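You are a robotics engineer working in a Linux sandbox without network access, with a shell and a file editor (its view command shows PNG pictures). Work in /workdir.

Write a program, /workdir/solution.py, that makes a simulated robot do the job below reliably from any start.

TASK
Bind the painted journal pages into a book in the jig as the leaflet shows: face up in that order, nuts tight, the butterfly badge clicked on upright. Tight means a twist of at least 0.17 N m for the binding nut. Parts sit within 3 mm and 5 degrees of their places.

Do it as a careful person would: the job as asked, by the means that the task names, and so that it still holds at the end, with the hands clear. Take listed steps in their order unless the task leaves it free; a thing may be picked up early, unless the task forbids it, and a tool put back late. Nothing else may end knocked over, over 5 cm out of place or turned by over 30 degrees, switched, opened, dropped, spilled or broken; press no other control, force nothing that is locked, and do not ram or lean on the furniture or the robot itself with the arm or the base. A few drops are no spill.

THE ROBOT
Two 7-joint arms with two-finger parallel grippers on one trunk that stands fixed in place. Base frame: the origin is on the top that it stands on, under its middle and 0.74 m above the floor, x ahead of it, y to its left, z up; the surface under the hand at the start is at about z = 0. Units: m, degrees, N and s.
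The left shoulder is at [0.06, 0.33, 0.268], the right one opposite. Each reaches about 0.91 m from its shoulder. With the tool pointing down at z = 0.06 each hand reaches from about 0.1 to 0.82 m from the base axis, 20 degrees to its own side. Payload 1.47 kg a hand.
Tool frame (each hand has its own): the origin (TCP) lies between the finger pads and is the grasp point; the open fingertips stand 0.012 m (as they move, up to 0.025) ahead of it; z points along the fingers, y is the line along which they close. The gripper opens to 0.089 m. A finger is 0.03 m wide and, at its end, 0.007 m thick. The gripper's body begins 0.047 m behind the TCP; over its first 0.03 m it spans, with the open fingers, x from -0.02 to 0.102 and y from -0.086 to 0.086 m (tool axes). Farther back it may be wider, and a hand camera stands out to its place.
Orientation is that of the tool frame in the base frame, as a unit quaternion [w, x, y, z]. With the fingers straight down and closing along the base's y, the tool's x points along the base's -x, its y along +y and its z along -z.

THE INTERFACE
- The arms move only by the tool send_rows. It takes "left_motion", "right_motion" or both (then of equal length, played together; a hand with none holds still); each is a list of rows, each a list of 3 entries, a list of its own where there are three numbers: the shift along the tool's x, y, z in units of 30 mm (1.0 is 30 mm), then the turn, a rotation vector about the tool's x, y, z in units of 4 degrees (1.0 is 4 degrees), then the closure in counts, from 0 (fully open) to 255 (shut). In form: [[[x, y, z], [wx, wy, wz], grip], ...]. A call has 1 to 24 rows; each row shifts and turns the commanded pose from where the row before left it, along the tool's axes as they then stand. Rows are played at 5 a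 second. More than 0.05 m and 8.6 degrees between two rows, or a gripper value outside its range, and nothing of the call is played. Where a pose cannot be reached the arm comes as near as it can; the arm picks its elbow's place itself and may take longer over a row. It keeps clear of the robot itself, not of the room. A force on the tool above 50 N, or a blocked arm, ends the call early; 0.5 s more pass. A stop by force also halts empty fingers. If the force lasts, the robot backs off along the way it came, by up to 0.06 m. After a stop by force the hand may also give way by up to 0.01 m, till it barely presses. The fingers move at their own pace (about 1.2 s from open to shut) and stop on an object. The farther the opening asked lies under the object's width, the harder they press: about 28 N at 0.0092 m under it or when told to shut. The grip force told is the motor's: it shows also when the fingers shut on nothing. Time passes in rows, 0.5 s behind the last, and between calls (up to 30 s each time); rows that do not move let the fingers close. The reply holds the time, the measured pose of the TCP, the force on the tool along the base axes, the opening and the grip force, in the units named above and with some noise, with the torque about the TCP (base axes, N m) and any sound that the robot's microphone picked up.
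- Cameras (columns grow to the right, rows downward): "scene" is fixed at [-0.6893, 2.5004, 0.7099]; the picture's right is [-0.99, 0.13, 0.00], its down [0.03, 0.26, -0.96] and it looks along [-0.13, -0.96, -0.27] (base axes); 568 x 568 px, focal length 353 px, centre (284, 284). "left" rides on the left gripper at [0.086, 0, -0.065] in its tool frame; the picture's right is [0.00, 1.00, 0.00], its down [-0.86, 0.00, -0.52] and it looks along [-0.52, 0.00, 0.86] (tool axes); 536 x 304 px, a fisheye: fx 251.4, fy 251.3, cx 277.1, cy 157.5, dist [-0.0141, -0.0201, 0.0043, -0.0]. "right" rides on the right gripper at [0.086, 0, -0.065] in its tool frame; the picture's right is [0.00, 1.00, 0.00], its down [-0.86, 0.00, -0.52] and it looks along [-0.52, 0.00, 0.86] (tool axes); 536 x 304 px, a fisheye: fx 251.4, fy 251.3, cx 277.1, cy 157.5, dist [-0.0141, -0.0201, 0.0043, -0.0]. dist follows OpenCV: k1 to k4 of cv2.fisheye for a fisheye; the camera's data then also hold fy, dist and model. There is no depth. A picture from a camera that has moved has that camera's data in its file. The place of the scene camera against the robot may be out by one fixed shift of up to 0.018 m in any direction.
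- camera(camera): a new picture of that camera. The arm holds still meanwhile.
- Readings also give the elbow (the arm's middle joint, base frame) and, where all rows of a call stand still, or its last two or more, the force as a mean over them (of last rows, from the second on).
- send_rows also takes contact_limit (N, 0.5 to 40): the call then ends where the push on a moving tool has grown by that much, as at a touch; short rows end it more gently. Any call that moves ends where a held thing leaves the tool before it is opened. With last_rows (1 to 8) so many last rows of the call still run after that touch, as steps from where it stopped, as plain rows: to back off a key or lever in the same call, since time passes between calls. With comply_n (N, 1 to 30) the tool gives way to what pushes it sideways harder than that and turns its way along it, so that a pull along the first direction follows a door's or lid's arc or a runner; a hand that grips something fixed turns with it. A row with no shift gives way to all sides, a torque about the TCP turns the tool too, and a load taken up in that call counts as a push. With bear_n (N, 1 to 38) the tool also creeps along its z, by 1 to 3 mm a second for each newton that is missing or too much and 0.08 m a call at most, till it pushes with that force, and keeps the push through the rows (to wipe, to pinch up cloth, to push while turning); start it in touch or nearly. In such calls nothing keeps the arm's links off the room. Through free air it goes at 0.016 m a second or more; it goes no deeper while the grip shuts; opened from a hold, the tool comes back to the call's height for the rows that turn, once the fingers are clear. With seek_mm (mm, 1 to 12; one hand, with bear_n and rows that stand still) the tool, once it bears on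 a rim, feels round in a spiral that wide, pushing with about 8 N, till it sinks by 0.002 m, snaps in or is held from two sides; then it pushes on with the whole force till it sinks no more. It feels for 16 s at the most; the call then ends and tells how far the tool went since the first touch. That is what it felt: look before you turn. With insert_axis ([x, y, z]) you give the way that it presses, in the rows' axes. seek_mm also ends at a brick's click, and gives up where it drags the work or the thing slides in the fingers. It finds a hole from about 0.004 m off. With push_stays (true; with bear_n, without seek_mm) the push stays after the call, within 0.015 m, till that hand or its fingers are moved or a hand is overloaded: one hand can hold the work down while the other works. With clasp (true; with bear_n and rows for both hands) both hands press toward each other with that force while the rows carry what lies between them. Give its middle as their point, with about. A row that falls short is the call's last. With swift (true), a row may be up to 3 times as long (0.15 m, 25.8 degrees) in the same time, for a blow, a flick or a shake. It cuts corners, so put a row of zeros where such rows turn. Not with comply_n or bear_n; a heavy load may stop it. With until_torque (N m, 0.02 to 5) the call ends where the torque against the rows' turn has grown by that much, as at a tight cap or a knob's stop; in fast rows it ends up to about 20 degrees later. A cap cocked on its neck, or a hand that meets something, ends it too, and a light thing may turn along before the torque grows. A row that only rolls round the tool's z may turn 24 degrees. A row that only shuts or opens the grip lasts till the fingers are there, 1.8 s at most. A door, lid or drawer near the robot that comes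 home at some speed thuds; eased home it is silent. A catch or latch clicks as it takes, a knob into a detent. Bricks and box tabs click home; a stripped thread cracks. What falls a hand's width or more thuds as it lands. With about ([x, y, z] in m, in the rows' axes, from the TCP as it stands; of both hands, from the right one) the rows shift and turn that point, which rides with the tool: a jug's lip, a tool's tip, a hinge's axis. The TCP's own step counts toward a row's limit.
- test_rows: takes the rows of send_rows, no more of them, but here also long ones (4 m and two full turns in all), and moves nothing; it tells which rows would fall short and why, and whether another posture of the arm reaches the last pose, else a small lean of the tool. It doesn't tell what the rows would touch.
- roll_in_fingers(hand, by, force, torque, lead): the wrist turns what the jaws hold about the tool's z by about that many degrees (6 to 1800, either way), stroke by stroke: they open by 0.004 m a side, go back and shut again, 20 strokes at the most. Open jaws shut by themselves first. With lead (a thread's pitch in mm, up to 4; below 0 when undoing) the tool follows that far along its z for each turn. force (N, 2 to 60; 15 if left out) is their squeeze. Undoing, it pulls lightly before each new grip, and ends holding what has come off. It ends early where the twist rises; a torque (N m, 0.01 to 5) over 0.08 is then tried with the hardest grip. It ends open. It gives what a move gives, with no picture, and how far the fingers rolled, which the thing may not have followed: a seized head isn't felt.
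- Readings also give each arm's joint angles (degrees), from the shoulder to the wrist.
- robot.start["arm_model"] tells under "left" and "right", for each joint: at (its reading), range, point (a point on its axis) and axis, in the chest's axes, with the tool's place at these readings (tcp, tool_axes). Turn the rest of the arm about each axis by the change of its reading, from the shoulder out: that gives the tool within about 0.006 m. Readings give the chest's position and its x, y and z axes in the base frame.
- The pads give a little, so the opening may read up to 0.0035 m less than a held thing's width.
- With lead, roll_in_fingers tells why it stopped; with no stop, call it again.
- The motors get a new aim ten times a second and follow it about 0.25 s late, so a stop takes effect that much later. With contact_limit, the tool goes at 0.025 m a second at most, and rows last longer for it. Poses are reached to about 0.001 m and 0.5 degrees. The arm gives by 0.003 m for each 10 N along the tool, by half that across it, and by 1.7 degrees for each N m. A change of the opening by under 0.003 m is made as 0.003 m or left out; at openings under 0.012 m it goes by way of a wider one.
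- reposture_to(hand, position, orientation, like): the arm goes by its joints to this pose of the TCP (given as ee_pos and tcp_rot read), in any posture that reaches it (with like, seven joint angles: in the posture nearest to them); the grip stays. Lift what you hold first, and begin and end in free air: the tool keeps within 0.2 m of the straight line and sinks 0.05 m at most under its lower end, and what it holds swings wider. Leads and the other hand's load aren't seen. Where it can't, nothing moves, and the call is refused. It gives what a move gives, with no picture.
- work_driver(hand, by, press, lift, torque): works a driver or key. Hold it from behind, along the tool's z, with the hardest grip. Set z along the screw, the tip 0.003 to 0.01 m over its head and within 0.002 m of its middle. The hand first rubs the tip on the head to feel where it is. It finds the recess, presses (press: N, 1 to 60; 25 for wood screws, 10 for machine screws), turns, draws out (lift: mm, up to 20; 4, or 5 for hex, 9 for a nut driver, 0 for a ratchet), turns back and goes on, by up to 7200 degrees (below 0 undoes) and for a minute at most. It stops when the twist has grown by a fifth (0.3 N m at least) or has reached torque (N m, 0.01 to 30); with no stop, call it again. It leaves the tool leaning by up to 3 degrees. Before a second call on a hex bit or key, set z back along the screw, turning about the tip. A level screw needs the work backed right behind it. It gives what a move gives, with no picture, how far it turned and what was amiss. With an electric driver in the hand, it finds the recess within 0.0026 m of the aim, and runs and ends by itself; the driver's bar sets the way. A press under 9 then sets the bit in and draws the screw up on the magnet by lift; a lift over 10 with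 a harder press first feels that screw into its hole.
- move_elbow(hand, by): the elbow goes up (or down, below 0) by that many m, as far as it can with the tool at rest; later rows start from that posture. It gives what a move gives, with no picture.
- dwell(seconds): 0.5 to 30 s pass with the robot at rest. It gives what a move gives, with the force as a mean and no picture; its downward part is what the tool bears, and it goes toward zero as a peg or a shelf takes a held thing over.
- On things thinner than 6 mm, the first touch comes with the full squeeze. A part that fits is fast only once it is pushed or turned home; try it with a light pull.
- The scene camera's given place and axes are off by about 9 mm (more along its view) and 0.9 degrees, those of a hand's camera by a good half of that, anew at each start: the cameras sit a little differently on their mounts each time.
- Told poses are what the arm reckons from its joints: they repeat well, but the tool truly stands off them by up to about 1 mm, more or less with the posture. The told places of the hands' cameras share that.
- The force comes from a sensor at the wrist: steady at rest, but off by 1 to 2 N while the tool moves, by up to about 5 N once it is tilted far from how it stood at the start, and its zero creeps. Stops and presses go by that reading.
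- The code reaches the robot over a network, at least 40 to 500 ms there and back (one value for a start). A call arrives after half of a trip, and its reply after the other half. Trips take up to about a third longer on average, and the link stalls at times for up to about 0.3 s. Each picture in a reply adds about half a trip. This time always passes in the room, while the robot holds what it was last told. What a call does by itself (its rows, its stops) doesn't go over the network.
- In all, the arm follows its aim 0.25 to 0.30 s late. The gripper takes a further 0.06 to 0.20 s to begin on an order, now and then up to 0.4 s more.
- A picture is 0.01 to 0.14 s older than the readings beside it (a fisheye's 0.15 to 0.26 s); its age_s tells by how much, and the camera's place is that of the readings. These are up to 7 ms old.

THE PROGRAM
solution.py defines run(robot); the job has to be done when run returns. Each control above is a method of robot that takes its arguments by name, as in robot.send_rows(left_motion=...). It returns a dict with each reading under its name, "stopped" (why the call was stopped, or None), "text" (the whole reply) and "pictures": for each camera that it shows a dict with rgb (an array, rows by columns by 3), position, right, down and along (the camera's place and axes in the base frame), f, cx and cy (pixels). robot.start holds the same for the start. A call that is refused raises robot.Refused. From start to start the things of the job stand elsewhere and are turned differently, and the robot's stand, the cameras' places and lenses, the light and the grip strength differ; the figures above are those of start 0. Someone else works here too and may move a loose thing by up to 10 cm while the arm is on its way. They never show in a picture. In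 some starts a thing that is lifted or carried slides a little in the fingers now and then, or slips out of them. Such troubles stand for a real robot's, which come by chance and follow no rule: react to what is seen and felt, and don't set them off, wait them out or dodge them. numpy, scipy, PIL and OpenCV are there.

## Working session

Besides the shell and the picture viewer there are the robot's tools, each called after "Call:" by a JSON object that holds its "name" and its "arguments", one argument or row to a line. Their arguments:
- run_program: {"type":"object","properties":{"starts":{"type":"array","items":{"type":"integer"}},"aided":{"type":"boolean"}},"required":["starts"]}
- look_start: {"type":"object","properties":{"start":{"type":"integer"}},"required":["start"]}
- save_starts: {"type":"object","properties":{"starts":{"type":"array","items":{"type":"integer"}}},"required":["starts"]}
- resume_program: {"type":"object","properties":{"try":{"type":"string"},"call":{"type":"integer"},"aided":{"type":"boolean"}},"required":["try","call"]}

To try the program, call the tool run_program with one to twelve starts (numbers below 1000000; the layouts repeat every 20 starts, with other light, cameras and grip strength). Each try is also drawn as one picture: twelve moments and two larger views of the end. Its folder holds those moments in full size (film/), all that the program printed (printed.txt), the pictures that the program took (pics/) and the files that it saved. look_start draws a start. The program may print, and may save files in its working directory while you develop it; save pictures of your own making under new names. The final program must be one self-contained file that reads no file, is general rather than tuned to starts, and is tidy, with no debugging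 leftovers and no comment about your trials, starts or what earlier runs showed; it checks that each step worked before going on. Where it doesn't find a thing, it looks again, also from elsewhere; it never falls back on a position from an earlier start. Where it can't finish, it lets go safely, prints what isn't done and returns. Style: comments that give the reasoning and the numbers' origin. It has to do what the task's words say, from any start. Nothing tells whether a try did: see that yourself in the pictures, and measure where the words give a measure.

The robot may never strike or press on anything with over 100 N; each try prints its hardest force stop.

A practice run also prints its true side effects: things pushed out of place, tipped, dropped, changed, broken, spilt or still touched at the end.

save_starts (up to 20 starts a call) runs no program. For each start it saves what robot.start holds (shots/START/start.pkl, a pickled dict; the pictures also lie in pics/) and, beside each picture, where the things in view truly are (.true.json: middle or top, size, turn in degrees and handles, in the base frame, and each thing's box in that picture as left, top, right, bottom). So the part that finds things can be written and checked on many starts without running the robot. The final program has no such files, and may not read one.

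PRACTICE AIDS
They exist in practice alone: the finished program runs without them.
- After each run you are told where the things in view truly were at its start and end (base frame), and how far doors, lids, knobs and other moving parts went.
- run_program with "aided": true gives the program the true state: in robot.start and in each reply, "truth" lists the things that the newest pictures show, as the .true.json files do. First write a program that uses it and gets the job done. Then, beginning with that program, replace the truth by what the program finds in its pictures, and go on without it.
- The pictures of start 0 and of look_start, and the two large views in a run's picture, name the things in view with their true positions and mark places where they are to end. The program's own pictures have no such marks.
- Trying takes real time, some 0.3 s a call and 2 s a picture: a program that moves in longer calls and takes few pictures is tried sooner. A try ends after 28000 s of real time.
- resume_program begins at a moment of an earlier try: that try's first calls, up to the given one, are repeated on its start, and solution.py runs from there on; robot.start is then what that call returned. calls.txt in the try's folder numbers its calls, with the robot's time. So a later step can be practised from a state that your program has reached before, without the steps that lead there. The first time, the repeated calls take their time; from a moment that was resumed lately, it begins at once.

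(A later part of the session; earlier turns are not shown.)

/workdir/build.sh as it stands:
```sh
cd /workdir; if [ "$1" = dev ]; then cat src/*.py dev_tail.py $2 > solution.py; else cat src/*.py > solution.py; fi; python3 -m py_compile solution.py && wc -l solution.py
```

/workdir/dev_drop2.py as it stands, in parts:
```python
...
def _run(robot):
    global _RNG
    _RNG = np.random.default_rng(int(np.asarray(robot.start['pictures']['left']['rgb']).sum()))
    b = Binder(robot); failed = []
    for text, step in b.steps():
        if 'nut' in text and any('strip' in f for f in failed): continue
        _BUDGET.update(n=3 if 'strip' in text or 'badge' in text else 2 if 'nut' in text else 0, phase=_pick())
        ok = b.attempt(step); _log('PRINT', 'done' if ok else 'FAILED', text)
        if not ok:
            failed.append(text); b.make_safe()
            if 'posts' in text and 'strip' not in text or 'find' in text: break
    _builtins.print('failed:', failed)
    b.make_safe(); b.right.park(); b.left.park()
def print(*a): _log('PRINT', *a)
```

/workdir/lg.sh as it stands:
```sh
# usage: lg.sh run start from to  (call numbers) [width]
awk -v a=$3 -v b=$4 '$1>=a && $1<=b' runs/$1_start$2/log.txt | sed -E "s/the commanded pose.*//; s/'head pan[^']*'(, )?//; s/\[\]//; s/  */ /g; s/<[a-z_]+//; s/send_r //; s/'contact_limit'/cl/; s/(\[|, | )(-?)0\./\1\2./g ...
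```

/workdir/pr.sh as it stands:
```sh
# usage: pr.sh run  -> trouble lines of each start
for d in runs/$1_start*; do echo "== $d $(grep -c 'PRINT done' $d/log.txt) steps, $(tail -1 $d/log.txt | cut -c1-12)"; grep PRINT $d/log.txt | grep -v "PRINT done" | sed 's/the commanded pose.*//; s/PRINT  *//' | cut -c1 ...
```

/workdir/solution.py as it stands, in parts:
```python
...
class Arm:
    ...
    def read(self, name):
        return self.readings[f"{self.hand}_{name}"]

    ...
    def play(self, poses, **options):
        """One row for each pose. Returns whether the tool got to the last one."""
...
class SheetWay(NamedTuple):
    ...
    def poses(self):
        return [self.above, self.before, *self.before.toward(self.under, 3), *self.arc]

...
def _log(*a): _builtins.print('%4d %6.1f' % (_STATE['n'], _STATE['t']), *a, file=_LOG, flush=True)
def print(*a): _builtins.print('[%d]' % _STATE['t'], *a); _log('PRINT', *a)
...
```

Call:
{"name": "run_program", "arguments": {
  "starts": [215,203,201,208,202,214,217,210,207,216,204,219],
  "aided": true
}}

```text
start 215: the program ran to its end; ended at 1120 s after 577 calls; force stops 0; side effects: none; picture: runs/036_start215/film.png
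truly, at the start (base frame, m): red painted page middle [0.253, -0.255, 0.03], turned -86.0 degrees; yellow butterfly page middle [0.409, 0.415, 0.03], turned -93.0 degrees; teal painted page middle [0.253, 0.415, 0.03], turned -88.0 degrees; white intention page middle [0.409, 0.26, 0.03], turned -95.0 degrees; front cover middle [0.409, -0.255, 0.033], turned -87.0 degrees; spine strip middle [0.266, -0.09, 0.022], turned -90.0 degrees; binding nut middle [0.204, 0.301, 0.015], turned -176.0 degrees; binding nut middle [0.132, -0.017, 0.006], turned -177.0 degrees; butterfly badge middle [0.399, 0.148, 0.015], turned -142.0 degrees; binding leaflet middle [0.6, 0.085, 0.133], turned -90.0 degrees; back cover middle [0.286, 0.08, 0.044], turned -90.0 degrees; binding board middle [0.331, 0.08, 0.018], turned -90.0 degrees
truly, at the end (base frame, m): red painted page middle [0.286, 0.08, 0.033], turned -90.0 degrees; yellow butterfly page middle [0.286, 0.081, 0.036], turned -90.0 degrees; teal painted page middle [0.286, 0.081, 0.038], turned -90.0 degrees; front cover middle [0.286, 0.081, 0.045], turned -90.0 degrees; spine strip middle [0.286, 0.134, 0.047], turned -90.0 degrees; binding nut middle [0.25, 0.134, 0.055], turned 168.0 degrees; binding nut middle [0.322, 0.134, 0.055], turned 169.0 degrees; butterfly badge middle [0.301, 0.071, 0.05], turned -90.0 degrees; yellow brush cloth middle [0.311, 0.627, 0.021], its own corners [[0.232, 0.543, 0.004], [0.316, 0.608, 0.001], [0.359, 0.713, 0.001], [0.201, 0.615, 0.001]], 23% lying open; small green canvas middle [0.591, 0.57, 0.009], turned -176.0 degrees; small blue canvas middle [0.591, -0.43, 0.009], turned -86.0 degrees
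[135] done: find the jig and the parts
[187] done: lay the red page on the posts
[253] done: lay the yellow page on the posts
[317] done: lay the teal page on the posts
[374] done: lay the white page on the posts
[434] done: lay the front cover on the posts
[501] done: lay the spine strip on the posts
[737] done: tighten the far nut
[1033] done: tighten the near nut
[1114] done: click the badge on

start 203: the program ran to its end; ended at 1165 s after 589 calls; force stops 0; side effects: none; picture: runs/036_start203/film.png
truly, at the start (base frame, m): red painted page middle [0.253, -0.255, 0.03], turned -86.0 degrees; yellow butterfly page middle [0.409, 0.415, 0.03], turned -93.0 degrees; teal painted page middle [0.253, 0.415, 0.03], turned -88.0 degrees; white intention page middle [0.409, 0.26, 0.03], turned -95.0 degrees; front cover middle [0.409, -0.255, 0.033], turned -87.0 degrees; spine strip middle [0.266, -0.09, 0.022], turned -90.0 degrees; binding nut middle [0.181, 0.238, 0.015], turned 99.0 degrees; binding nut middle [0.163, 0.426, 0.006], turned -33.0 degrees; butterfly badge middle [0.426, 0.031, 0.015], turned 6.0 degrees; binding leaflet middle [0.598, 0.08, 0.133], turned -90.0 degrees; back cover middle [0.286, 0.08, 0.044], turned -90.0 degrees; binding board middle [0.331, 0.08, 0.018], turned -90.0 degrees
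truly, at the end (base frame, m): red painted page middle [0.286, 0.081, 0.033], turned -90.0 degrees; yellow butterfly page middle [0.287, 0.081, 0.036], turned -90.0 degrees; teal painted page middle [0.287, 0.081, 0.038], turned -90.0 degrees; white intention page middle [0.287, 0.081, 0.041], turned -90.0 degrees; front cover middle [0.287, 0.081, 0.045], turned -90.0 degrees; spine strip middle [0.286, 0.133, 0.047], turned -90.0 degrees; binding nut middle [0.322, 0.133, 0.055], turned 86.0 degrees; binding nut middle [0.25, 0.133, 0.055], turned -51.0 degrees; butterfly badge middle [0.302, 0.071, 0.05], turned -91.0 degrees; yellow brush cloth middle [0.311, 0.627, 0.021], its own corners [[0.232, 0.543, 0.004], [0.316, 0.608, 0.001], [0.359, 0.713, 0.001], [0.201, 0.615, 0.001]], 23% lying open; small green canvas middle [0.591, 0.57, 0.009], turned -176.0 degrees; small blue canvas middle [0.591, -0.43, 0.009], turned -86.0 degrees
[137] done: find the jig and the parts
[201] done: lay the red page on the posts
[265] done: lay the yellow page on the posts
[325] done: lay the teal page on the posts
[382] done: lay the white page on the posts
[439] done: lay the front cover on the posts
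[511] done: lay the spine strip on the posts
[804] done: tighten the far nut
[1087] done: tighten the near nut
[1158] done: click the badge on

start 201: the program ran to its end; ended at 1139 s after 586 calls; force stops 0; side effects: none; picture: runs/036_start201/film.png
truly, at the start (base frame, m): red painted page middle [0.253, -0.255, 0.03], turned -86.0 degrees; yellow butterfly page middle [0.409, 0.415, 0.03], turned -93.0 degrees; teal painted page middle [0.253, 0.415, 0.03], turned -88.0 degrees; white intention page middle [0.409, 0.26, 0.03], turned -95.0 degrees; front cover middle [0.409, -0.255, 0.033], turned -87.0 degrees; spine strip middle [0.266, -0.09, 0.022], turned -90.0 degrees; binding nut middle [0.166, 0.392, 0.01], turned 24.0 degrees; butterfly badge middle [0.437, -0.029, 0.015], turned 5.0 degrees; binding leaflet middle [0.598, 0.08, 0.133], turned -90.0 degrees; binding board middle [0.331, 0.08, 0.018], turned -90.0 degrees; back cover middle [0.286, 0.08, 0.044], turned -90.0 degrees; small blue canvas middle [0.591, -0.43, 0.009], turned -86.0 degrees; small green canvas middle [0.591, 0.57, 0.009], turned -176.0 degrees
truly, at the end (base frame, m): red painted page middle [0.287, 0.081, 0.033], turned -90.0 degrees; yellow butterfly page middle [0.287, 0.081, 0.036], turned -90.0 degrees; teal painted page middle [0.286, 0.081, 0.038], turned -90.0 degrees; white intention page middle [0.286, 0.081, 0.041], turned -90.0 degrees; front cover middle [0.286, 0.081, 0.045], turned -90.0 degrees; spine strip middle [0.287, 0.134, 0.047], turned -90.0 degrees; binding nut middle [0.323, 0.133, 0.055], turned 124.0 degrees; binding nut middle [0.251, 0.133, 0.055], turned 90.0 degrees; butterfly badge middle [0.301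, 0.071, 0.05], turned -91.0 degrees; yellow brush cloth middle [0.311, 0.627, 0.021], its own corners [[0.232, 0.543, 0.004], [0.315, 0.608, 0.001], [0.359, 0.713, 0.001], [0.201, 0.615, 0.001]], 23% lying open; small green canvas middle [0.591, 0.57, 0.009], turned -176.0 degrees
[141] done: find the jig and the parts
[207] done: lay the red page on the posts
[273] done: lay the yellow page on the posts
[344] done: lay the teal page on the posts
[402] done: lay the white page on the posts
[459] done: lay the front cover on the posts
[530] done: lay the spine strip on the posts
[767] done: tighten the far nut
[1059] done: tighten the near nut
[1132] done: click the badge on

start 208: the program ran to its end; ended at 1134 s after 611 calls; force stops 0; side effects: none; picture: runs/036_start208/film.png
truly, at the start (base frame, m): red painted page middle [0.253, -0.355, 0.03], turned -86.0 degrees; yellow butterfly page middle [0.409, 0.315, 0.03], turned -93.0 degrees; teal painted page middle [0.253, 0.315, 0.03], turned -88.0 degrees; white intention page middle [0.409, 0.16, 0.03], turned -95.0 degrees; front cover middle [0.409, -0.355, 0.033], turned -87.0 degrees; spine strip middle [0.266, -0.19, 0.022], turned -90.0 degrees; binding nut middle [0.117, 0.008, 0.006], turned -76.0 degrees; binding nut middle [0.169, 0.286, 0.011], turned -119.0 degrees; butterfly badge middle [0.391, 0.004, 0.015], turned 179.0 degrees; back cover middle [0.286, -0.02, 0.044], turned -90.0 degrees; binding board middle [0.331, -0.02, 0.018], turned -90.0 degrees; binding leaflet middle [0.601, -0.048, 0.133], turned -90.0 degrees
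truly, at the end (base frame, m): front cover middle [0.286, -0.019, 0.045], turned -90.0 degrees; spine strip middle [0.286, 0.033, 0.047], turned -90.0 degrees; binding nut middle [0.323, 0.033, 0.055], turned -92.0 degrees; binding nut middle [0.251, 0.033, 0.055], turned -160.0 degrees; butterfly badge middle [0.301, -0.029, 0.05], turned -90.0 degrees; yellow brush cloth middle [0.311, 0.527, 0.021], its own corners [[0.232, 0.443, 0.004], [0.315, 0.508, 0.001], [0.359, 0.613, 0.001], [0.201, 0.515, 0.001]], 23% lying open; small blue canvas middle [0.591, -0.53, 0.009], turned -86.0 degrees; small green canvas middle [0.591, 0.47, 0.009], turned -176.0 degrees
[134] done: find the jig and the parts
[186] done: lay the red page on the posts
[244] done: lay the yellow page on the posts
[311] done: lay the teal page on the posts
[371] done: lay the white page on the posts
[434] done: lay the front cover on the posts
[497] done: lay the spine strip on the posts
[728] done: tighten the far nut
[756]   the nut no longer shows where it was
[1063] done: tighten the near nut
[1128] done: click the badge on

start 202: the program ran to its end; ended at 1421 s after 765 calls; force stops 0; side effects: none; picture: runs/036_start202/film.png
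truly, at the start (base frame, m): red painted page middle [0.253, -0.355, 0.03], turned -86.0 degrees; yellow butterfly page middle [0.409, 0.315, 0.03], turned -93.0 degrees; teal painted page middle [0.253, 0.315, 0.03], turned -88.0 degrees; white intention page middle [0.409, 0.16, 0.03], turned -95.0 degrees; front cover middle [0.409, -0.355, 0.033], turned -87.0 degrees; spine strip middle [0.266, -0.19, 0.022], turned -90.0 degrees; binding nut middle [0.161, 0.113, 0.006], turned 108.0 degrees; binding nut middle [0.277, -0.138, 0.015], turned 68.0 degrees; butterfly badge middle [0.412, -0.127, 0.015], turned 84.0 degrees; back cover middle [0.286, -0.02, 0.044], turned -90.0 degrees; binding board middle [0.331, -0.02, 0.018], turned -90.0 degrees; binding leaflet middle [0.598, -0.02, 0.133], turned -90.0 degrees
truly, at the end (base frame, m): red painted page middle [0.287, -0.019, 0.033], turned -90.0 degrees; yellow butterfly page middle [0.287, -0.019, 0.036], turned -90.0 degrees; teal painted page middle [0.286, -0.019, 0.038], turned -90.0 degrees; white intention page middle [0.287, -0.02, 0.041], turned -90.0 degrees; front cover middle [0.287, -0.019, 0.045], turned -90.0 degrees; spine strip middle [0.287, 0.033, 0.047], turned -90.0 degrees; binding nut middle [0.323, 0.033, 0.055], turned 94.0 degrees; binding nut middle [0.251, 0.033, 0.055], turned 53.0 degrees; butterfly badge middle [0.302, -0.029, 0.05], turned -91.0 degrees; yellow brush cloth middle [0.311, 0.527, 0.021], its own corners [[0.232, 0.443, 0.004], [0.315, 0.508, 0.001], [0.359, 0.613, 0.001], [0.201, 0.515, 0.001]], 23% lying open; small blue canvas middle [0.591, -0.53, 0.009], turned -86.0 degrees; small green canvas middle [0.591, 0.47, 0.009], turned -176.0 degrees
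[143] done: find the jig and the parts
[271] done: lay the red page on the posts
[306]   the right hand did not get where it was sent: stopped in row 3 (right hand): the held thing left the tool; the commanded pose is now the measured one
[401] done: lay the yellow page on the posts
[464] done: lay the teal page on the posts
[538] done: lay the white page on the posts
[599] done: lay the front cover on the posts
[676] done: lay the spine strip on the posts
[701]   the jaws did not shut on the nut as it was seen
[749]   the right hand does not hold the nut
[1038] done: tighten the far nut
[1339] done: tighten the near nut
[1414] done: click the badge on

start 214: the program ran to its end; ended at 1057 s after 581 calls; force stops 0; side effects: none; picture: runs/036_start214/film.png
truly, at the start (base frame, m): red painted page middle [0.203, -0.405, 0.03], turned -86.0 degrees; yellow butterfly page middle [0.359, 0.265, 0.03], turned -93.0 degrees; teal painted page middle [0.203, 0.265, 0.03], turned -88.0 degrees; white intention page middle [0.359, 0.11, 0.03], turned -95.0 degrees; front cover middle [0.359, -0.405, 0.033], turned -87.0 degrees; spine strip middle [0.216, -0.24, 0.022], turned -90.0 degrees; binding nut middle [0.128, 0.015, 0.015], turned -135.0 degrees; binding nut middle [0.155, 0.185, 0.015], turned 62.0 degrees; butterfly badge middle [0.337, -0.178, 0.015], turned -92.0 degrees; binding leaflet middle [0.548, -0.07, 0.133], turned -90.0 degrees; binding board middle [0.281, -0.07, 0.018], turned -90.0 degrees; back cover middle [0.236, -0.07, 0.044], turned -90.0 degrees; small blue canvas middle [0.541, -0.58, 0.009], turned -86.0 degrees
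truly, at the end (base frame, m): red painted page middle [0.236, -0.069, 0.033], turned -90.0 degrees; yellow butterfly page middle [0.237, -0.069, 0.036], turned -90.0 degrees; teal painted page middle [0.236, -0.069, 0.038], turned -90.0 degrees; front cover middle [0.236, -0.069, 0.045], turned -90.0 degrees; spine strip middle [0.236, -0.017, 0.047], turned -89.0 degrees; binding nut middle [0.2, -0.017, 0.055], turned -151.0 degrees; binding nut middle [0.272, -0.017, 0.055], turned 50.0 degrees; butterfly badge middle [0.251, -0.079, 0.05], turned -90.0 degrees; yellow brush cloth middle [0.261, 0.477, 0.021], its own corners [[0.182, 0.393, 0.004], [0.266, 0.458, 0.001], [0.309, 0.563, 0.001], [0.151, 0.465, 0.001]], 23% lying open; small blue canvas middle [0.541, -0.58, 0.009], turned -86.0 degrees; small green canvas middle [0.541, 0.42, 0.009], turned -176.0 degrees
[131] done: find the jig and the parts
[195] done: lay the red page on the posts
[256] done: lay the yellow page on the posts
[317] done: lay the teal page on the posts
[378] done: lay the white page on the posts
[431] done: lay the front cover on the posts
[495] done: lay the spine strip on the posts
[768] done: tighten the far nut
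[989] done: tighten the near nut
[1051] done: click the badge on

start 217: the program ran to its end; ended at 1009 s after 543 calls; force stops 0; side effects: none; picture: runs/036_start217/film.png
truly, at the start (base frame, m): red painted page middle [0.253, -0.305, 0.03], turned -86.0 degrees; yellow butterfly page middle [0.409, 0.365, 0.03], turned -93.0 degrees; teal painted page middle [0.253, 0.365, 0.03], turned -88.0 degrees; white intention page middle [0.409, 0.21, 0.03], turned -95.0 degrees; front cover middle [0.409, -0.305, 0.033], turned -87.0 degrees; spine strip middle [0.266, -0.14, 0.022], turned -90.0 degrees; binding nut middle [0.184, 0.098, 0.015], turned 64.0 degrees; binding nut middle [0.289, 0.181, 0.015], turned -15.0 degrees; butterfly badge middle [0.413, 0.011, 0.015], turned 55.0 degrees; back cover middle [0.286, 0.03, 0.044], turned -90.0 degrees; binding board middle [0.331, 0.03, 0.018], turned -90.0 degrees; binding leaflet middle [0.598, 0.03, 0.133], turned -90.0 degrees
truly, at the end (base frame, m): front cover middle [0.286, 0.031, 0.045], turned -90.0 degrees; spine strip middle [0.286, 0.083, 0.047], turned -90.0 degrees; binding nut middle [0.251, 0.083, 0.055], turned 46.0 degrees; binding nut middle [0.323, 0.083, 0.055], turned -27.0 degrees; butterfly badge middle [0.302, 0.021, 0.05], turned -90.0 degrees; yellow brush cloth middle [0.311, 0.577, 0.021], its own corners [[0.232, 0.493, 0.004], [0.315, 0.558, 0.001], [0.359, 0.663, 0.001], [0.201, 0.565, 0.001]], 23% lying open; small green canvas middle [0.591, 0.52, 0.009], turned -176.0 degrees; small blue canvas middle [0.591, -0.48, 0.009], turned -86.0 degrees
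[130] done: find the jig and the parts
[188] done: lay the red page on the posts
[241] done: lay the yellow page on the posts
[296] done: lay the teal page on the posts
[351] done: lay the white page on the posts
[415] done: lay the front cover on the posts
[479] done: lay the spine strip on the posts
[709] done: tighten the far nut
[935] done: tighten the near nut
[1003] done: click the badge on

start 210: the program ran to its end; ended at 1267 s after 551 calls; force stops 0; side effects: none; picture: runs/036_start210/film.png
truly, at the start (base frame, m): red painted page middle [0.253, -0.455, 0.03], turned -86.0 degrees; yellow butterfly page middle [0.409, 0.215, 0.03], turned -93.0 degrees; teal painted page middle [0.253, 0.215, 0.03], turned -88.0 degrees; white intention page middle [0.409, 0.06, 0.03], turned -95.0 degrees; front cover middle [0.409, -0.455, 0.033], turned -87.0 degrees; spine strip middle [0.266, -0.29, 0.022], turned -90.0 degrees; binding nut middle [0.181, 0.023, 0.015], turned -132.0 degrees; binding nut middle [0.113, 0.161, 0.006], turned -113.0 degrees; butterfly badge middle [0.412, -0.248, 0.015], turned 20.0 degrees; binding leaflet middle [0.598, -0.12, 0.133], turned -90.0 degrees; back cover middle [0.286, -0.12, 0.044], turned -90.0 degrees; binding board middle [0.331, -0.12, 0.018], turned -90.0 degrees; small blue canvas middle [0.591, -0.63, 0.009], turned -86.0 degrees
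truly, at the end (base frame, m): red painted page middle [0.287, -0.12, 0.033], turned -90.0 degrees; yellow butterfly page middle [0.287, -0.12, 0.036], turned -90.0 degrees; teal painted page middle [0.287, -0.12, 0.038], turned -90.0 degrees; front cover middle [0.286, -0.12, 0.045], turned -90.0 degrees; spine strip middle [0.287, -0.067, 0.047], turned -90.0 degrees; binding nut middle [0.323, -0.067, 0.055], turned -148.0 degrees; binding nut middle [0.251, -0.067, 0.055], turned -131.0 degrees; butterfly badge middle [0.301, -0.13, 0.05], turned -91.0 degrees; yellow brush cloth middle [0.311, 0.427, 0.021], its own corners [[0.232, 0.343, 0.004], [0.316, 0.408, 0.001], [0.359, 0.513, 0.001], [0.201, 0.415, 0.001]], 23% lying open; small blue canvas middle [0.591, -0.63, 0.009], turned -86.0 degrees
[170] done: find the jig and the parts
[242] done: lay the red page on the posts
[317] done: lay the yellow page on the posts
[391] done: lay the teal page on the posts
[465] done: lay the white page on the posts
[542] done: lay the front cover on the posts
[640] done: lay the spine strip on the posts
[875] done: tighten the far nut
[1172] done: tighten the near nut
[1259] done: click the badge on

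start 207: the program ran to its end; ended at 1141 s after 601 calls; force stops 0; side effects: none; picture: runs/036_start207/film.png
truly, at the start (base frame, m): red painted page middle [0.203, -0.455, 0.03], turned -86.0 degrees; yellow butterfly page middle [0.359, 0.215, 0.03], turned -93.0 degrees; teal painted page middle [0.203, 0.215, 0.03], turned -88.0 degrees; white intention page middle [0.359, 0.06, 0.03], turned -95.0 degrees; front cover middle [0.359, -0.455, 0.033], turned -87.0 degrees; spine strip middle [0.216, -0.29, 0.022], turned -90.0 degrees; binding nut middle [0.23, 0.121, 0.015], turned -14.0 degrees; binding nut middle [0.231, 0.08, 0.015], turned 90.0 degrees; butterfly badge middle [0.378, -0.094, 0.015], turned -46.0 degrees; binding leaflet middle [0.548, -0.12, 0.133], turned -90.0 degrees; binding board middle [0.281, -0.12, 0.018], turned -90.0 degrees; back cover middle [0.236, -0.12, 0.044], turned -90.0 degrees; small blue canvas middle [0.541, -0.63, 0.009], turned -86.0 degrees
truly, at the end (base frame, m): red painted page middle [0.236, -0.118, 0.033], turned -90.0 degrees; yellow butterfly page middle [0.236, -0.118, 0.036], turned -90.0 degrees; teal painted page middle [0.236, -0.118, 0.038], turned -90.0 degrees; front cover middle [0.235, -0.118, 0.045], turned -90.0 degrees; spine strip middle [0.236, -0.066, 0.047], turned -90.0 degrees; binding nut middle [0.2, -0.066, 0.055], turned 54.0 degrees; binding nut middle [0.272, -0.066, 0.055], turned 77.0 degrees; butterfly badge middle [0.25, -0.128, 0.05], turned -90.0 degrees; yellow brush cloth middle [0.261, 0.427, 0.021], its own corners [[0.182, 0.343, 0.004], [0.266, 0.408, 0.001], [0.309, 0.513, 0.001], [0.151, 0.415, 0.001]], 23% lying open; small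 blue canvas middle [0.541, -0.63, 0.009], turned -86.0 degrees; small green canvas middle [0.541, 0.37, 0.009], turned -176.0 degrees
[140] done: find the jig and the parts
[194] done: lay the red page on the posts
[250] done: lay the yellow page on the posts
[317] done: lay the teal page on the posts
[384] done: lay the white page on the posts
[446] done: lay the front cover on the posts
[522] done: lay the spine strip on the posts
[759] done: tighten the far nut
[791]   the jaws did not shut on the nut as it was seen
[1062] done: tighten the near nut
[1135] done: click the badge on

start 216: the program ran to its end; ended at 1185 s after 669 calls; force stops 0; side effects: none; picture: runs/036_start216/film.png
truly, at the start (base frame, m): red painted page middle [0.253, -0.355, 0.03], turned -86.0 degrees; yellow butterfly page middle [0.409, 0.315, 0.03], turned -93.0 degrees; teal painted page middle [0.253, 0.315, 0.03], turned -88.0 degrees; white intention page middle [0.409, 0.16, 0.03], turned -95.0 degrees; front cover middle [0.409, -0.355, 0.033], turned -87.0 degrees; spine strip middle [0.266, -0.19, 0.022], turned -90.0 degrees; binding nut middle [0.183, -0.043, 0.015], turned 58.0 degrees; binding nut middle [0.165, 0.352, 0.01], turned -69.0 degrees; butterfly badge middle [0.43, -0.015, 0.015], turned 98.0 degrees; back cover middle [0.286, -0.02, 0.044], turned -90.0 degrees; binding leaflet middle [0.598, -0.02, 0.133], turned -90.0 degrees; binding board middle [0.331, -0.02, 0.018], turned -90.0 degrees; small blue canvas middle [0.591, -0.53, 0.009], turned -86.0 degrees
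truly, at the end (base frame, m): front cover middle [0.286, -0.019, 0.045], turned -90.0 degrees; spine strip middle [0.286, 0.034, 0.047], turned -90.0 degrees; binding nut middle [0.322, 0.033, 0.055], turned 43.0 degrees; binding nut middle [0.25, 0.033, 0.055], turned -84.0 degrees; butterfly badge middle [0.301, -0.029, 0.05], turned -91.0 degrees; yellow brush cloth middle [0.311, 0.527, 0.021], its own corners [[0.232, 0.443, 0.004], [0.316, 0.508, 0.001], [0.359, 0.613, 0.001], [0.201, 0.515, 0.001]], 23% lying open; small blue canvas middle [0.591, -0.53, 0.009], turned -86.0 degrees; small green canvas middle [0.591, 0.47, 0.009], turned -176.0 degrees
[132] done: find the jig and the parts
[183] done: lay the red page on the posts
[242] done: lay the yellow page on the posts
[299] done: lay the teal page on the posts
[350] done: lay the white page on the posts
[409] done: lay the front cover on the posts
[472] done: lay the spine strip on the posts
[703] done: tighten the far nut
[738]   the left hand does not hold the nut
[1101] done: tighten the near nut
[1178] done: click the badge on

start 204: the program ran to its end; ended at 1177 s after 592 calls; force stops 0; side effects: none; picture: runs/036_start204/film.png
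truly, at the start (base frame, m): red painted page middle [0.253, -0.355, 0.03], turned -86.0 degrees; yellow butterfly page middle [0.409, 0.315, 0.03], turned -93.0 degrees; teal painted page middle [0.253, 0.315, 0.03], turned -88.0 degrees; white intention page middle [0.409, 0.16, 0.03], turned -95.0 degrees; front cover middle [0.409, -0.355, 0.033], turned -87.0 degrees; spine strip middle [0.266, -0.19, 0.022], turned -90.0 degrees; binding nut middle [0.269, 0.133, 0.015], turned -150.0 degrees; binding nut middle [0.17, 0.291, 0.011], turned 131.0 degrees; butterfly badge middle [0.396, -0.051, 0.015], turned 42.0 degrees; back cover middle [0.286, -0.02, 0.044], turned -90.0 degrees; binding board middle [0.331, -0.02, 0.018], turned -90.0 degrees; binding leaflet middle [0.598, -0.02, 0.133], turned -90.0 degrees
truly, at the end (base frame, m): front cover middle [0.286, -0.019, 0.045], turned -90.0 degrees; spine strip middle [0.286, 0.033, 0.047], turned -89.0 degrees; binding nut middle [0.322, 0.033, 0.055], turned -165.0 degrees; binding nut middle [0.25, 0.033, 0.055], turned 118.0 degrees; butterfly badge middle [0.301, -0.029, 0.05], turned -89.0 degrees; yellow brush cloth middle [0.311, 0.527, 0.021], its own corners [[0.232, 0.443, 0.004], [0.315, 0.508, 0.001], [0.359, 0.613, 0.001], [0.201, 0.515, 0.001]], 23% lying open; small blue canvas middle [0.591, -0.53, 0.009], turned -86.0 degrees; small green canvas middle [0.591, 0.47, 0.009], turned -176.0 degrees
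[148] done: find the jig and the parts
[227] done: lay the red page on the posts
[292] done: lay the yellow page on the posts
[370] done: lay the teal page on the posts
[430] done: lay the white page on the posts
[499] done: lay the front cover on the posts
[571] done: lay the spine strip on the posts
[803] done: tighten the far nut
[1090] done: tighten the near nut
[1171] done: click the badge on

start 219: the program ran to its end; ended at 1097 s after 616 calls; force stops 0; side effects: none; picture: runs/036_start219/film.png
truly, at the start (base frame, m): red painted page middle [0.253, -0.355, 0.03], turned -86.0 degrees; yellow butterfly page middle [0.409, 0.315, 0.03], turned -93.0 degrees; teal painted page middle [0.253, 0.315, 0.03], turned -88.0 degrees; white intention page middle [0.409, 0.16, 0.03], turned -95.0 degrees; front cover middle [0.409, -0.355, 0.033], turned -87.0 degrees; spine strip middle [0.266, -0.19, 0.022], turned -90.0 degrees; binding nut middle [0.107, 0.02, 0.006], turned -160.0 degrees; binding nut middle [0.167, 0.354, 0.011], turned -143.0 degrees; butterfly badge middle [0.462, 0.031, 0.015], turned -9.0 degrees; back cover middle [0.286, -0.02, 0.044], turned -90.0 degrees; binding leaflet middle [0.598, -0.02, 0.133], turned -90.0 degrees; binding board middle [0.331, -0.02, 0.018], turned -90.0 degrees
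truly, at the end (base frame, m): red painted page middle [0.287, -0.02, 0.033], turned -90.0 degrees; yellow butterfly page middle [0.287, -0.02, 0.036], turned -90.0 degrees; front cover middle [0.287, -0.02, 0.045], turned -90.0 degrees; spine strip middle [0.287, 0.032, 0.047], turned -90.0 degrees; binding nut middle [0.323, 0.033, 0.055], turned -174.0 degrees; binding nut middle [0.251, 0.033, 0.055], turned -163.0 degrees; butterfly badge middle [0.302, -0.03, 0.05], turned -90.0 degrees; yellow brush cloth middle [0.311, 0.527, 0.021], its own corners [[0.232, 0.443, 0.004], [0.315, 0.508, 0.001], [0.359, 0.613, 0.001], [0.201, 0.515, 0.001]], 23% lying open; small blue canvas middle [0.591, -0.53, 0.009], turned -86.0 degrees; small green canvas middle [0.591, 0.47, 0.009], turned -176.0 degrees
[127] done: find the jig and the parts
[179] done: lay the red page on the posts
[237] done: lay the yellow page on the posts
[292] done: lay the teal page on the posts
[343] done: lay the white page on the posts
[393] done: lay the front cover on the posts
[461] done: lay the spine strip on the posts
[518]   the nut no longer shows where it was
[753] done: tighten the far nut
[1027] done: tighten the near nut
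[1092] done: click the badge on
```

```bash
cd /workdir; for s in 202 207; do n=$(grep "did not shut on the nut" runs/036_start$s/log.txt | awk '{print $1}'); sh lg.sh 036 $s $((n-16)) $((n+14)) 170 | grep -v repost; echo; done; grep -h "leant" runs/036*/log.txt | head
```

```text
 457 681.8 look_at r [.4279 -.2683 .0899] w .0 F [.0 -.7 .0] 
 458 683.9 look_at r [.4274 -.2684 .0895] w .0888 F [.2 -.5 .1] 
 460 685.2 look_at camera right #65
 460 685.2 fit examine [ .398 -.2175 .02 ] y0.0 tilt0.0 sh0.99 | TRUE bindin [.397 -.217 .015] y68.0 t0 z[.009 .02]
 461 688.0 carry r [.4261 -.2685 .2] w .0888 F [-.1 -.7 .0] 
 464 691.1 carry r [.3978 -.2171 .0721] w .0888 F [.2 -.6 .2] 
 466 692.3 check_still_there camera right #66
 467 694.6 carry r [.3983 -.2176 .0517] w .0396 F [.2 -.3 .2] 
 468 696.5 carry r {cl: 5} [.3981 -.2177 .0361] w .0396 F [.5 -.7 .2] 
 469 698.1 carry r [.398 -.2177 .036] w .0 F [.5 -.8 .4] 
 470 699.6 let_go r [.398 -.2177 .0359] w .036 F [.5 -.8 .4] 
 471 701.0 let_go r [.3982 -.2169 .0761] w .036 F [.7 -.7 .1] 
 471 701.0 PRINT the jaws did not shut on the nut as it was seen
 472 702.2 make_safe r [.3982 -.2177 .0997] w .036 F [.4 -.8 .4] 
 473 703.5 seen_in_book r [.3976 -.2174 .1998] w .036 F [.2 -1.0 .2] 
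 476 706.7 seen_in_book r [.3525 -.018 .1165] w .036 F [.1 -.6 .2] 
 477 708.4 seen_in_book r [.3523 -.0181 .1165] w .0884 F [-.1 -.7 .4] 
 479 709.6 seen_in_book camera right #67
 480 711.4 look_at r [.3522 -.018 .1997] w .0884 F [.3 -.5 .1] 
 483 714.8 look_at r [.3977 -.2767 .0896] w .0884 F [.1 -.9 .3] 
 485 716.0 look_at camera right #68

 448 768.8 look_at r [.179 .091 .1997] w .0889 F [-.4 .7 .7] 
 451 774.8 look_at r [.2886 .211 .0904] w .0889 F [1.6 .4 -.3] 
 453 775.9 look_at camera right #62
 454 778.4 carry r [.2877 .2095 .1998] w .0889 F [1.5 .2 -1.1] 
 457 781.7 carry r [.2298 .1201 .0723] w .0889 F [.4 .3 .2] 
 459 782.8 check_still_there camera right #63
 460 784.9 carry r [.2297 .1204 .0508] w .0406 F [.3 .2 -.1] 
 461 786.6 carry r {cl: 5} [.2296 .1205 .0359] w .0406 F [.3 .3 .0] 
 462 788.3 carry r [.2296 .1205 .036] w .0 F [.4 .3 .1] 
 463 789.9 let_go r [.2296 .1205 .0359] w .0359 F [.4 .3 .0] 
 464 791.2 let_go r [.2296 .1202 .0758] w .0359 F [.6 .1 -.2] 
 464 791.2 PRINT the jaws did not shut on the nut as it was seen
 465 792.3 make_safe r [.2296 .1206 .1001] w .0359 F [.4 .3 .0] 
 466 793.6 seen_in_book r [.2293 .12 .1995] w .0359 F [.3 -.1 -.4] 
 469 796.5 seen_in_book r [.2584 -.0677 .1155] w .0359 F [1.5 .1 -1.0] 
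 470 798.1 seen_in_book r [.2584 -.0675 .1158] w .0889 F [1.6 .3 -.7] 
 472 799.3 seen_in_book camera right #64
 473 800.9 look_at r [.2584 -.0681 .1998] w .0889 F [1.2 .3 -1.0] 
 476 803.8 look_at r [.2808 .0909 .0899] w .0889 F [1.7 .8 .0] 
 478 804.9 look_at camera right #65
```

```bash
cd /workdir && cat dev_drop.py; sh pr.sh 032 | cut -c1-110 | head -70; grep -h "left the tool" runs/03[0356]*/log.txt runs/029*/log.txt | grep -v PRINT | sed -E 's/  */ /g' | cut -c1-150
```

```text
# ---- forced drops, to practise the recovery
_DROPPED = set()
_thread = Binder.thread_sheet
def _thread2(self):
    arm, part, grip = self.held
    if part.name not in _DROPPED:
        _DROPPED.add(part.name)
        poses = arm.line(self.waypoints(part, grip), 0.03); k = max(1, int(round(_RNG.uniform(.1, 1) * len(poses))))
        # the jaws open a little while the hand goes on and dips, so that the sheet slides off the lower finger
        arm.play(poses[:k]); a = arm.aim
        back = -0.045 * (a.R[:, 2] * [1, 1, 0])
        arm.play([a.opened(0.010), a.opened(0.010), a.opened(0.010).shifted(back)]); arm.set_opening(0)
        self.held = arm, part, Frame(grip.p - back @ arm.aim.R, grip.R)
        raise Trouble('forced drop at %d/%d' % (k, len(poses)))
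    _thread(self)
Binder.thread_sheet = _thread2
TRIES = 4
def _run(robot):
    global _RNG
    _RNG = np.random.default_rng(int(np.asarray(robot.start['pictures']['left']['rgb']).sum()))
    b = Binder(robot)
    for text, step in list(b.steps())[:6]:
        ok = b.attempt(step); print('done' if ok else 'FAILED', text)
        if not ok and b.bench.jig is None: break
== runs/032_start140 5 steps,  601 1175.1 
 107  163.6 forced drop at 3/12
 180  283.5 forced drop at 6/15
 292  505.1 forced drop at 7/15
 316  569.5 there is no way to get a finger under the teal page
 337  638.5 there is no way to get a finger under the teal page
 358  704.4 there is no way to get a finger under the teal page
 358  704.4 FAILED lay the teal page on the posts
 384  773.4 forced drop at 1/10
 440  839.4 forced drop at 7/11
 473  915.5 the finger met something on its way under the front cover
 506  992.6 the jaws did not shut on the front cover alone
== runs/032_start142 4 steps,  821 1649.9 
 107  190.4 forced drop at 3/12
 192  343.4 forced drop at 5/15
 224  435.6 the jaws did not shut on the yellow page alone
 342  708.6 forced drop at 13/16
 414  847.0 no teal page is to be seen
 529 1074.0 forced drop at 6/10
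 607 1203.7 no white page is to be seen
 672 1306.9 no white page is to be seen
 730 1416.7 no white page is to be seen
 730 1416.7 FAILED lay the white page on the posts
 750 1456.2 forced drop at 6/11
 780 1528.0 the jaws did not shut on the front cover alone
 806 1591.4 there is no way to get a finger under the front cover
 821 1649.9 there is no way to get a finger under the front cover
 821 1649.9 FAILED lay the front cover on the posts
== runs/032_start145 6 steps,  525  903.1 
 107  166.6 forced drop at 2/12
 185  290.7 forced drop at 7/15
 259  415.9 forced drop at 8/15
 337  541.5 forced drop at 5/10
 363  608.4 the jaws did not shut on the white page alone
 438  723.8 forced drop at 9/11
== runs/032_start147 6 steps,  528  870.2 
 108  163.0 forced drop at 2/12
 184  287.0 forced drop at 11/15
 210  351.7 the jaws did not shut on the yellow page alone
 280  464.0 forced drop at 8/15
 358  586.9 forced drop at 8/11
 384  650.4 the jaws did not shut on the white page alone
 473  781.2 forced drop at 2/11
== runs/032_start149 1 steps, 2420  786.2 
 107  171.2 forced drop at 8/12
 260  285.1 the left arm finds no way to its parking place
 380  313.0 the left arm finds no way to its parking place
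 500  340.8 the left arm finds no way to its parking place
 500  340.8 FAILED lay the red page on the posts
 620  368.6 the left arm finds no way to its parking place
 740  396.3 the left arm finds no way to its parking place
 860  424.3 the left arm finds no way to its parking place
 980  452.1 the left arm finds no way to its parking place
 980  452.1 FAILED lay the yellow page on the posts
1100  479.9 the left arm finds no way to its parking place
1220  507.7 the left arm finds no way to its parking place
1340  535.6 the left arm finds no way to its parking place
1460  563.6 the left arm finds no way to its parking place
1460  563.6 FAILED lay the teal page on the posts
1580  591.3 the left arm finds no way to its parking place
1700  619.1 the left arm finds no way to its parking place
1820  647.1 the left arm finds no way to its parking place
1940  674.8 the left arm finds no way to its parking place
1940  674.8 FAILED lay the white page on the posts
2060  702.6 the left arm finds no way to its parking place
2180  730.4 the left arm finds no way to its parking place
2300  758.4 the left arm finds no way to its parking place
2420  786.2 the left arm finds no way to its parking place
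2420  786.2 FAILED lay the front cover on the posts
== runs/032_start153 6 steps,  557 1043.1 
 237 447.4 take_sheet<fetch_sheet send_r r [0.3268, 0.24, 0.0729] w 0.0 F [0.0, 0.1, 0.2] ['stopped in row 1 (right hand): the held thing left the too
 368 541.8 put_strip<put_in_book send_r r {'contact_limit': 5} [0.2857, -0.0169, 0.0842] w 0.0 F [0.4, -0.1, 0.0] ['head pan, tilt: [-5.4, 60.6]', 'st
 238 388.3 take_sheet<fetch_sheet send_r r [0.3858, 0.0975, 0.1291] w 0.0 F [0.6, 1.1, 2.1] ['head pan, tilt: [-4.3, 68.8]', 'stopped in row 3 (right 
 161 244.5 take_sheet<fetch_sheet send_r r [0.3748, 0.1554, 0.1353] w 0.0 F [-0.6, 0.8, -0.9] ['stopped in row 3 (right hand): the held thing left the
 635 1002.7 put_strip<put_in_book send_r r [0.2354, -0.068, 0.0884] w 0.0 F [-0.6, -0.1, -0.5] ['stopped in row 1 (right hand): the held thing left th
 148 213.0 thread_sheet<bind_sheet send_r r [0.3953, 0.1767, 0.1346] w 0.0 F [0.6, -0.9, -1.5] ['head pan, tilt: [-9.0, 66.9]', 'stopped in row 2 (rig
 354 439.8 carry<fetch send_r r [0.2794, -0.0483, 0.1006] w 0.0 F [0.2, 0.8, -0.5] ['stopped in row 6 (right hand): the held thing left the tool; the 
 127 214.9 thread_sheet<bind_sheet send_r r [0.27, -0.3971, 0.1288] w 0.0 F [1.1, 0.0, 0.0] ['stopped in row 1 (right hand): the held thing left the t
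 964 1587.5 put_round<put_in_book send_r r [0.2518, -0.13, 0.0846] w 0.0 F [-0.5, -0.4, 0.0] ['head pan, tilt: [-15.6, 64.2]', 'stopped in row 1 (righ
 965 1588.3 make_safe send_r r [0.2516, -0.1298, 0.0995] w 0.0 F [-0.5, -0.6, -1.1] ['head pan, tilt: [-15.6, 64.2]', 'stopped in row 2 (right hand): 
 257 352.9 take_sheet<fetch_sheet send_r r [0.4032, 0.0005, 0.1294] w 0.0 F [0.0, 0.8, 0.3] ['head pan, tilt: [-12.6, 64.3]', 'stopped in row 3 (right
 250 379.5 take_sheet<fetch_sheet send_r r [0.4025, 0.1512, 0.1292] w 0.0 F [0.3, -0.1, -0.6] ['stopped in row 3 (right hand): the held thing left the
 451 674.8 carry<bring_into_the_open send_r r [0.3373, -0.0222, 0.1003] w 0.0 F [-0.5, 0.4, -0.2] ['stopped in row 4 (right hand): the held thing left
 810 1349.0 carry<fetch send_r r [0.1832, 0.0977, 0.0929] w 0.0 F [0.0, 0.8, 0.2] ['stopped in row 5 (right hand): the held thing left the tool; the c
 192 306.3 take_sheet<fetch_sheet send_r r [0.4059, 0.2567, 0.1348] w 0.0 F [-1.5, -0.3, 0.1] ['stopped in row 3 (right hand): the held thing left the
 504 748.1 carry<bring_into_the_open send_r r [0.1522, 0.1128, 0.1002] w 0.0 F [0.2, -1.0, -0.2] ['stopped in row 5 (right hand): the held thing left 
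 447 736.4 carry<bring_into_the_open send_r l {'contact_limit': 5} [0.1975, 0.3513, 0.0955] w 0.0 F [0.2, -0.2, -0.2] ['stopped in row 4 (left hand): 
 430 657.8 carry<fetch send_r l [0.3175, 0.1474, 0.1001] w 0.0 F [0.5, 0.2, 0.4] ['stopped in row 12 (left hand): the held thing left the tool; the co
 291 467.3 take_sheet<bind_sheet send_r r [0.3869, -0.466, 0.13] w 0.0 F [-0.2, 0.1, 0.8] ['stopped in row 4 (right hand): the held thing left the too
 465 903.9 carry<bring_into_the_open send_r r [0.161, 0.1802, 0.1] w 0.0 F [-0.9, -0.7, 0.7] ['stopped in row 1 (right hand): the held thing left the 
 205 292.0 take_sheet<bind_sheet send_r r [0.2795, 0.2563, 0.1287] w 0.0 F [0.2, -1.4, 0.5] ['stopped in row 3 (right hand): the held thing left the t
 526 870.7 carry<fetch send_r r [0.2667, 0.1292, 0.0988] w 0.0 F [0.2, -0.3, -1.0] ['stopped in row 5 (right hand): the held thing left the tool; the 
```

```bash
cd /workdir && python3 - <<'E'
s=open('dev_drop.py').read()
s=s.replace("k = max(1, int(round(_RNG.uniform(.1, 1) * len(poses))))","k = int(_RNG.choice([0, 0, 1, 1, 2, 2, 3, 4, 5]))").replace("arm.play(poses[:k]); a","arm.play(poses[:k] or [arm.aim]); a").replace("TRIES = 4","TRIES = 6")
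s=s.replace("print('done' if ok else 'FAILED', text)","_log('PRINT', 'done' if ok else 'FAILED', text)\n        if not ok: _builtins.print('failed', text); break")
s+="def print(*a): _log('PRINT', *a)\n"
open('dev_drop.py','w').write(s)
E
sh build.sh dev dev_drop.py; python3 -c "import ast;ast.parse(open('solution.py').read())"; tail -12 solution.py
```

```text
2231 solution.py
    _thread(self)
Binder.thread_sheet = _thread2
TRIES = 6
def _run(robot):
    global _RNG
    _RNG = np.random.default_rng(int(np.asarray(robot.start['pictures']['left']['rgb']).sum()))
    b = Binder(robot)
    for text, step in list(b.steps())[:6]:
        ok = b.attempt(step); _log('PRINT', 'done' if ok else 'FAILED', text)
        if not ok: _builtins.print('failed', text); break
        if not ok and b.bench.jig is None: break
def print(*a): _log('PRINT', *a)
```

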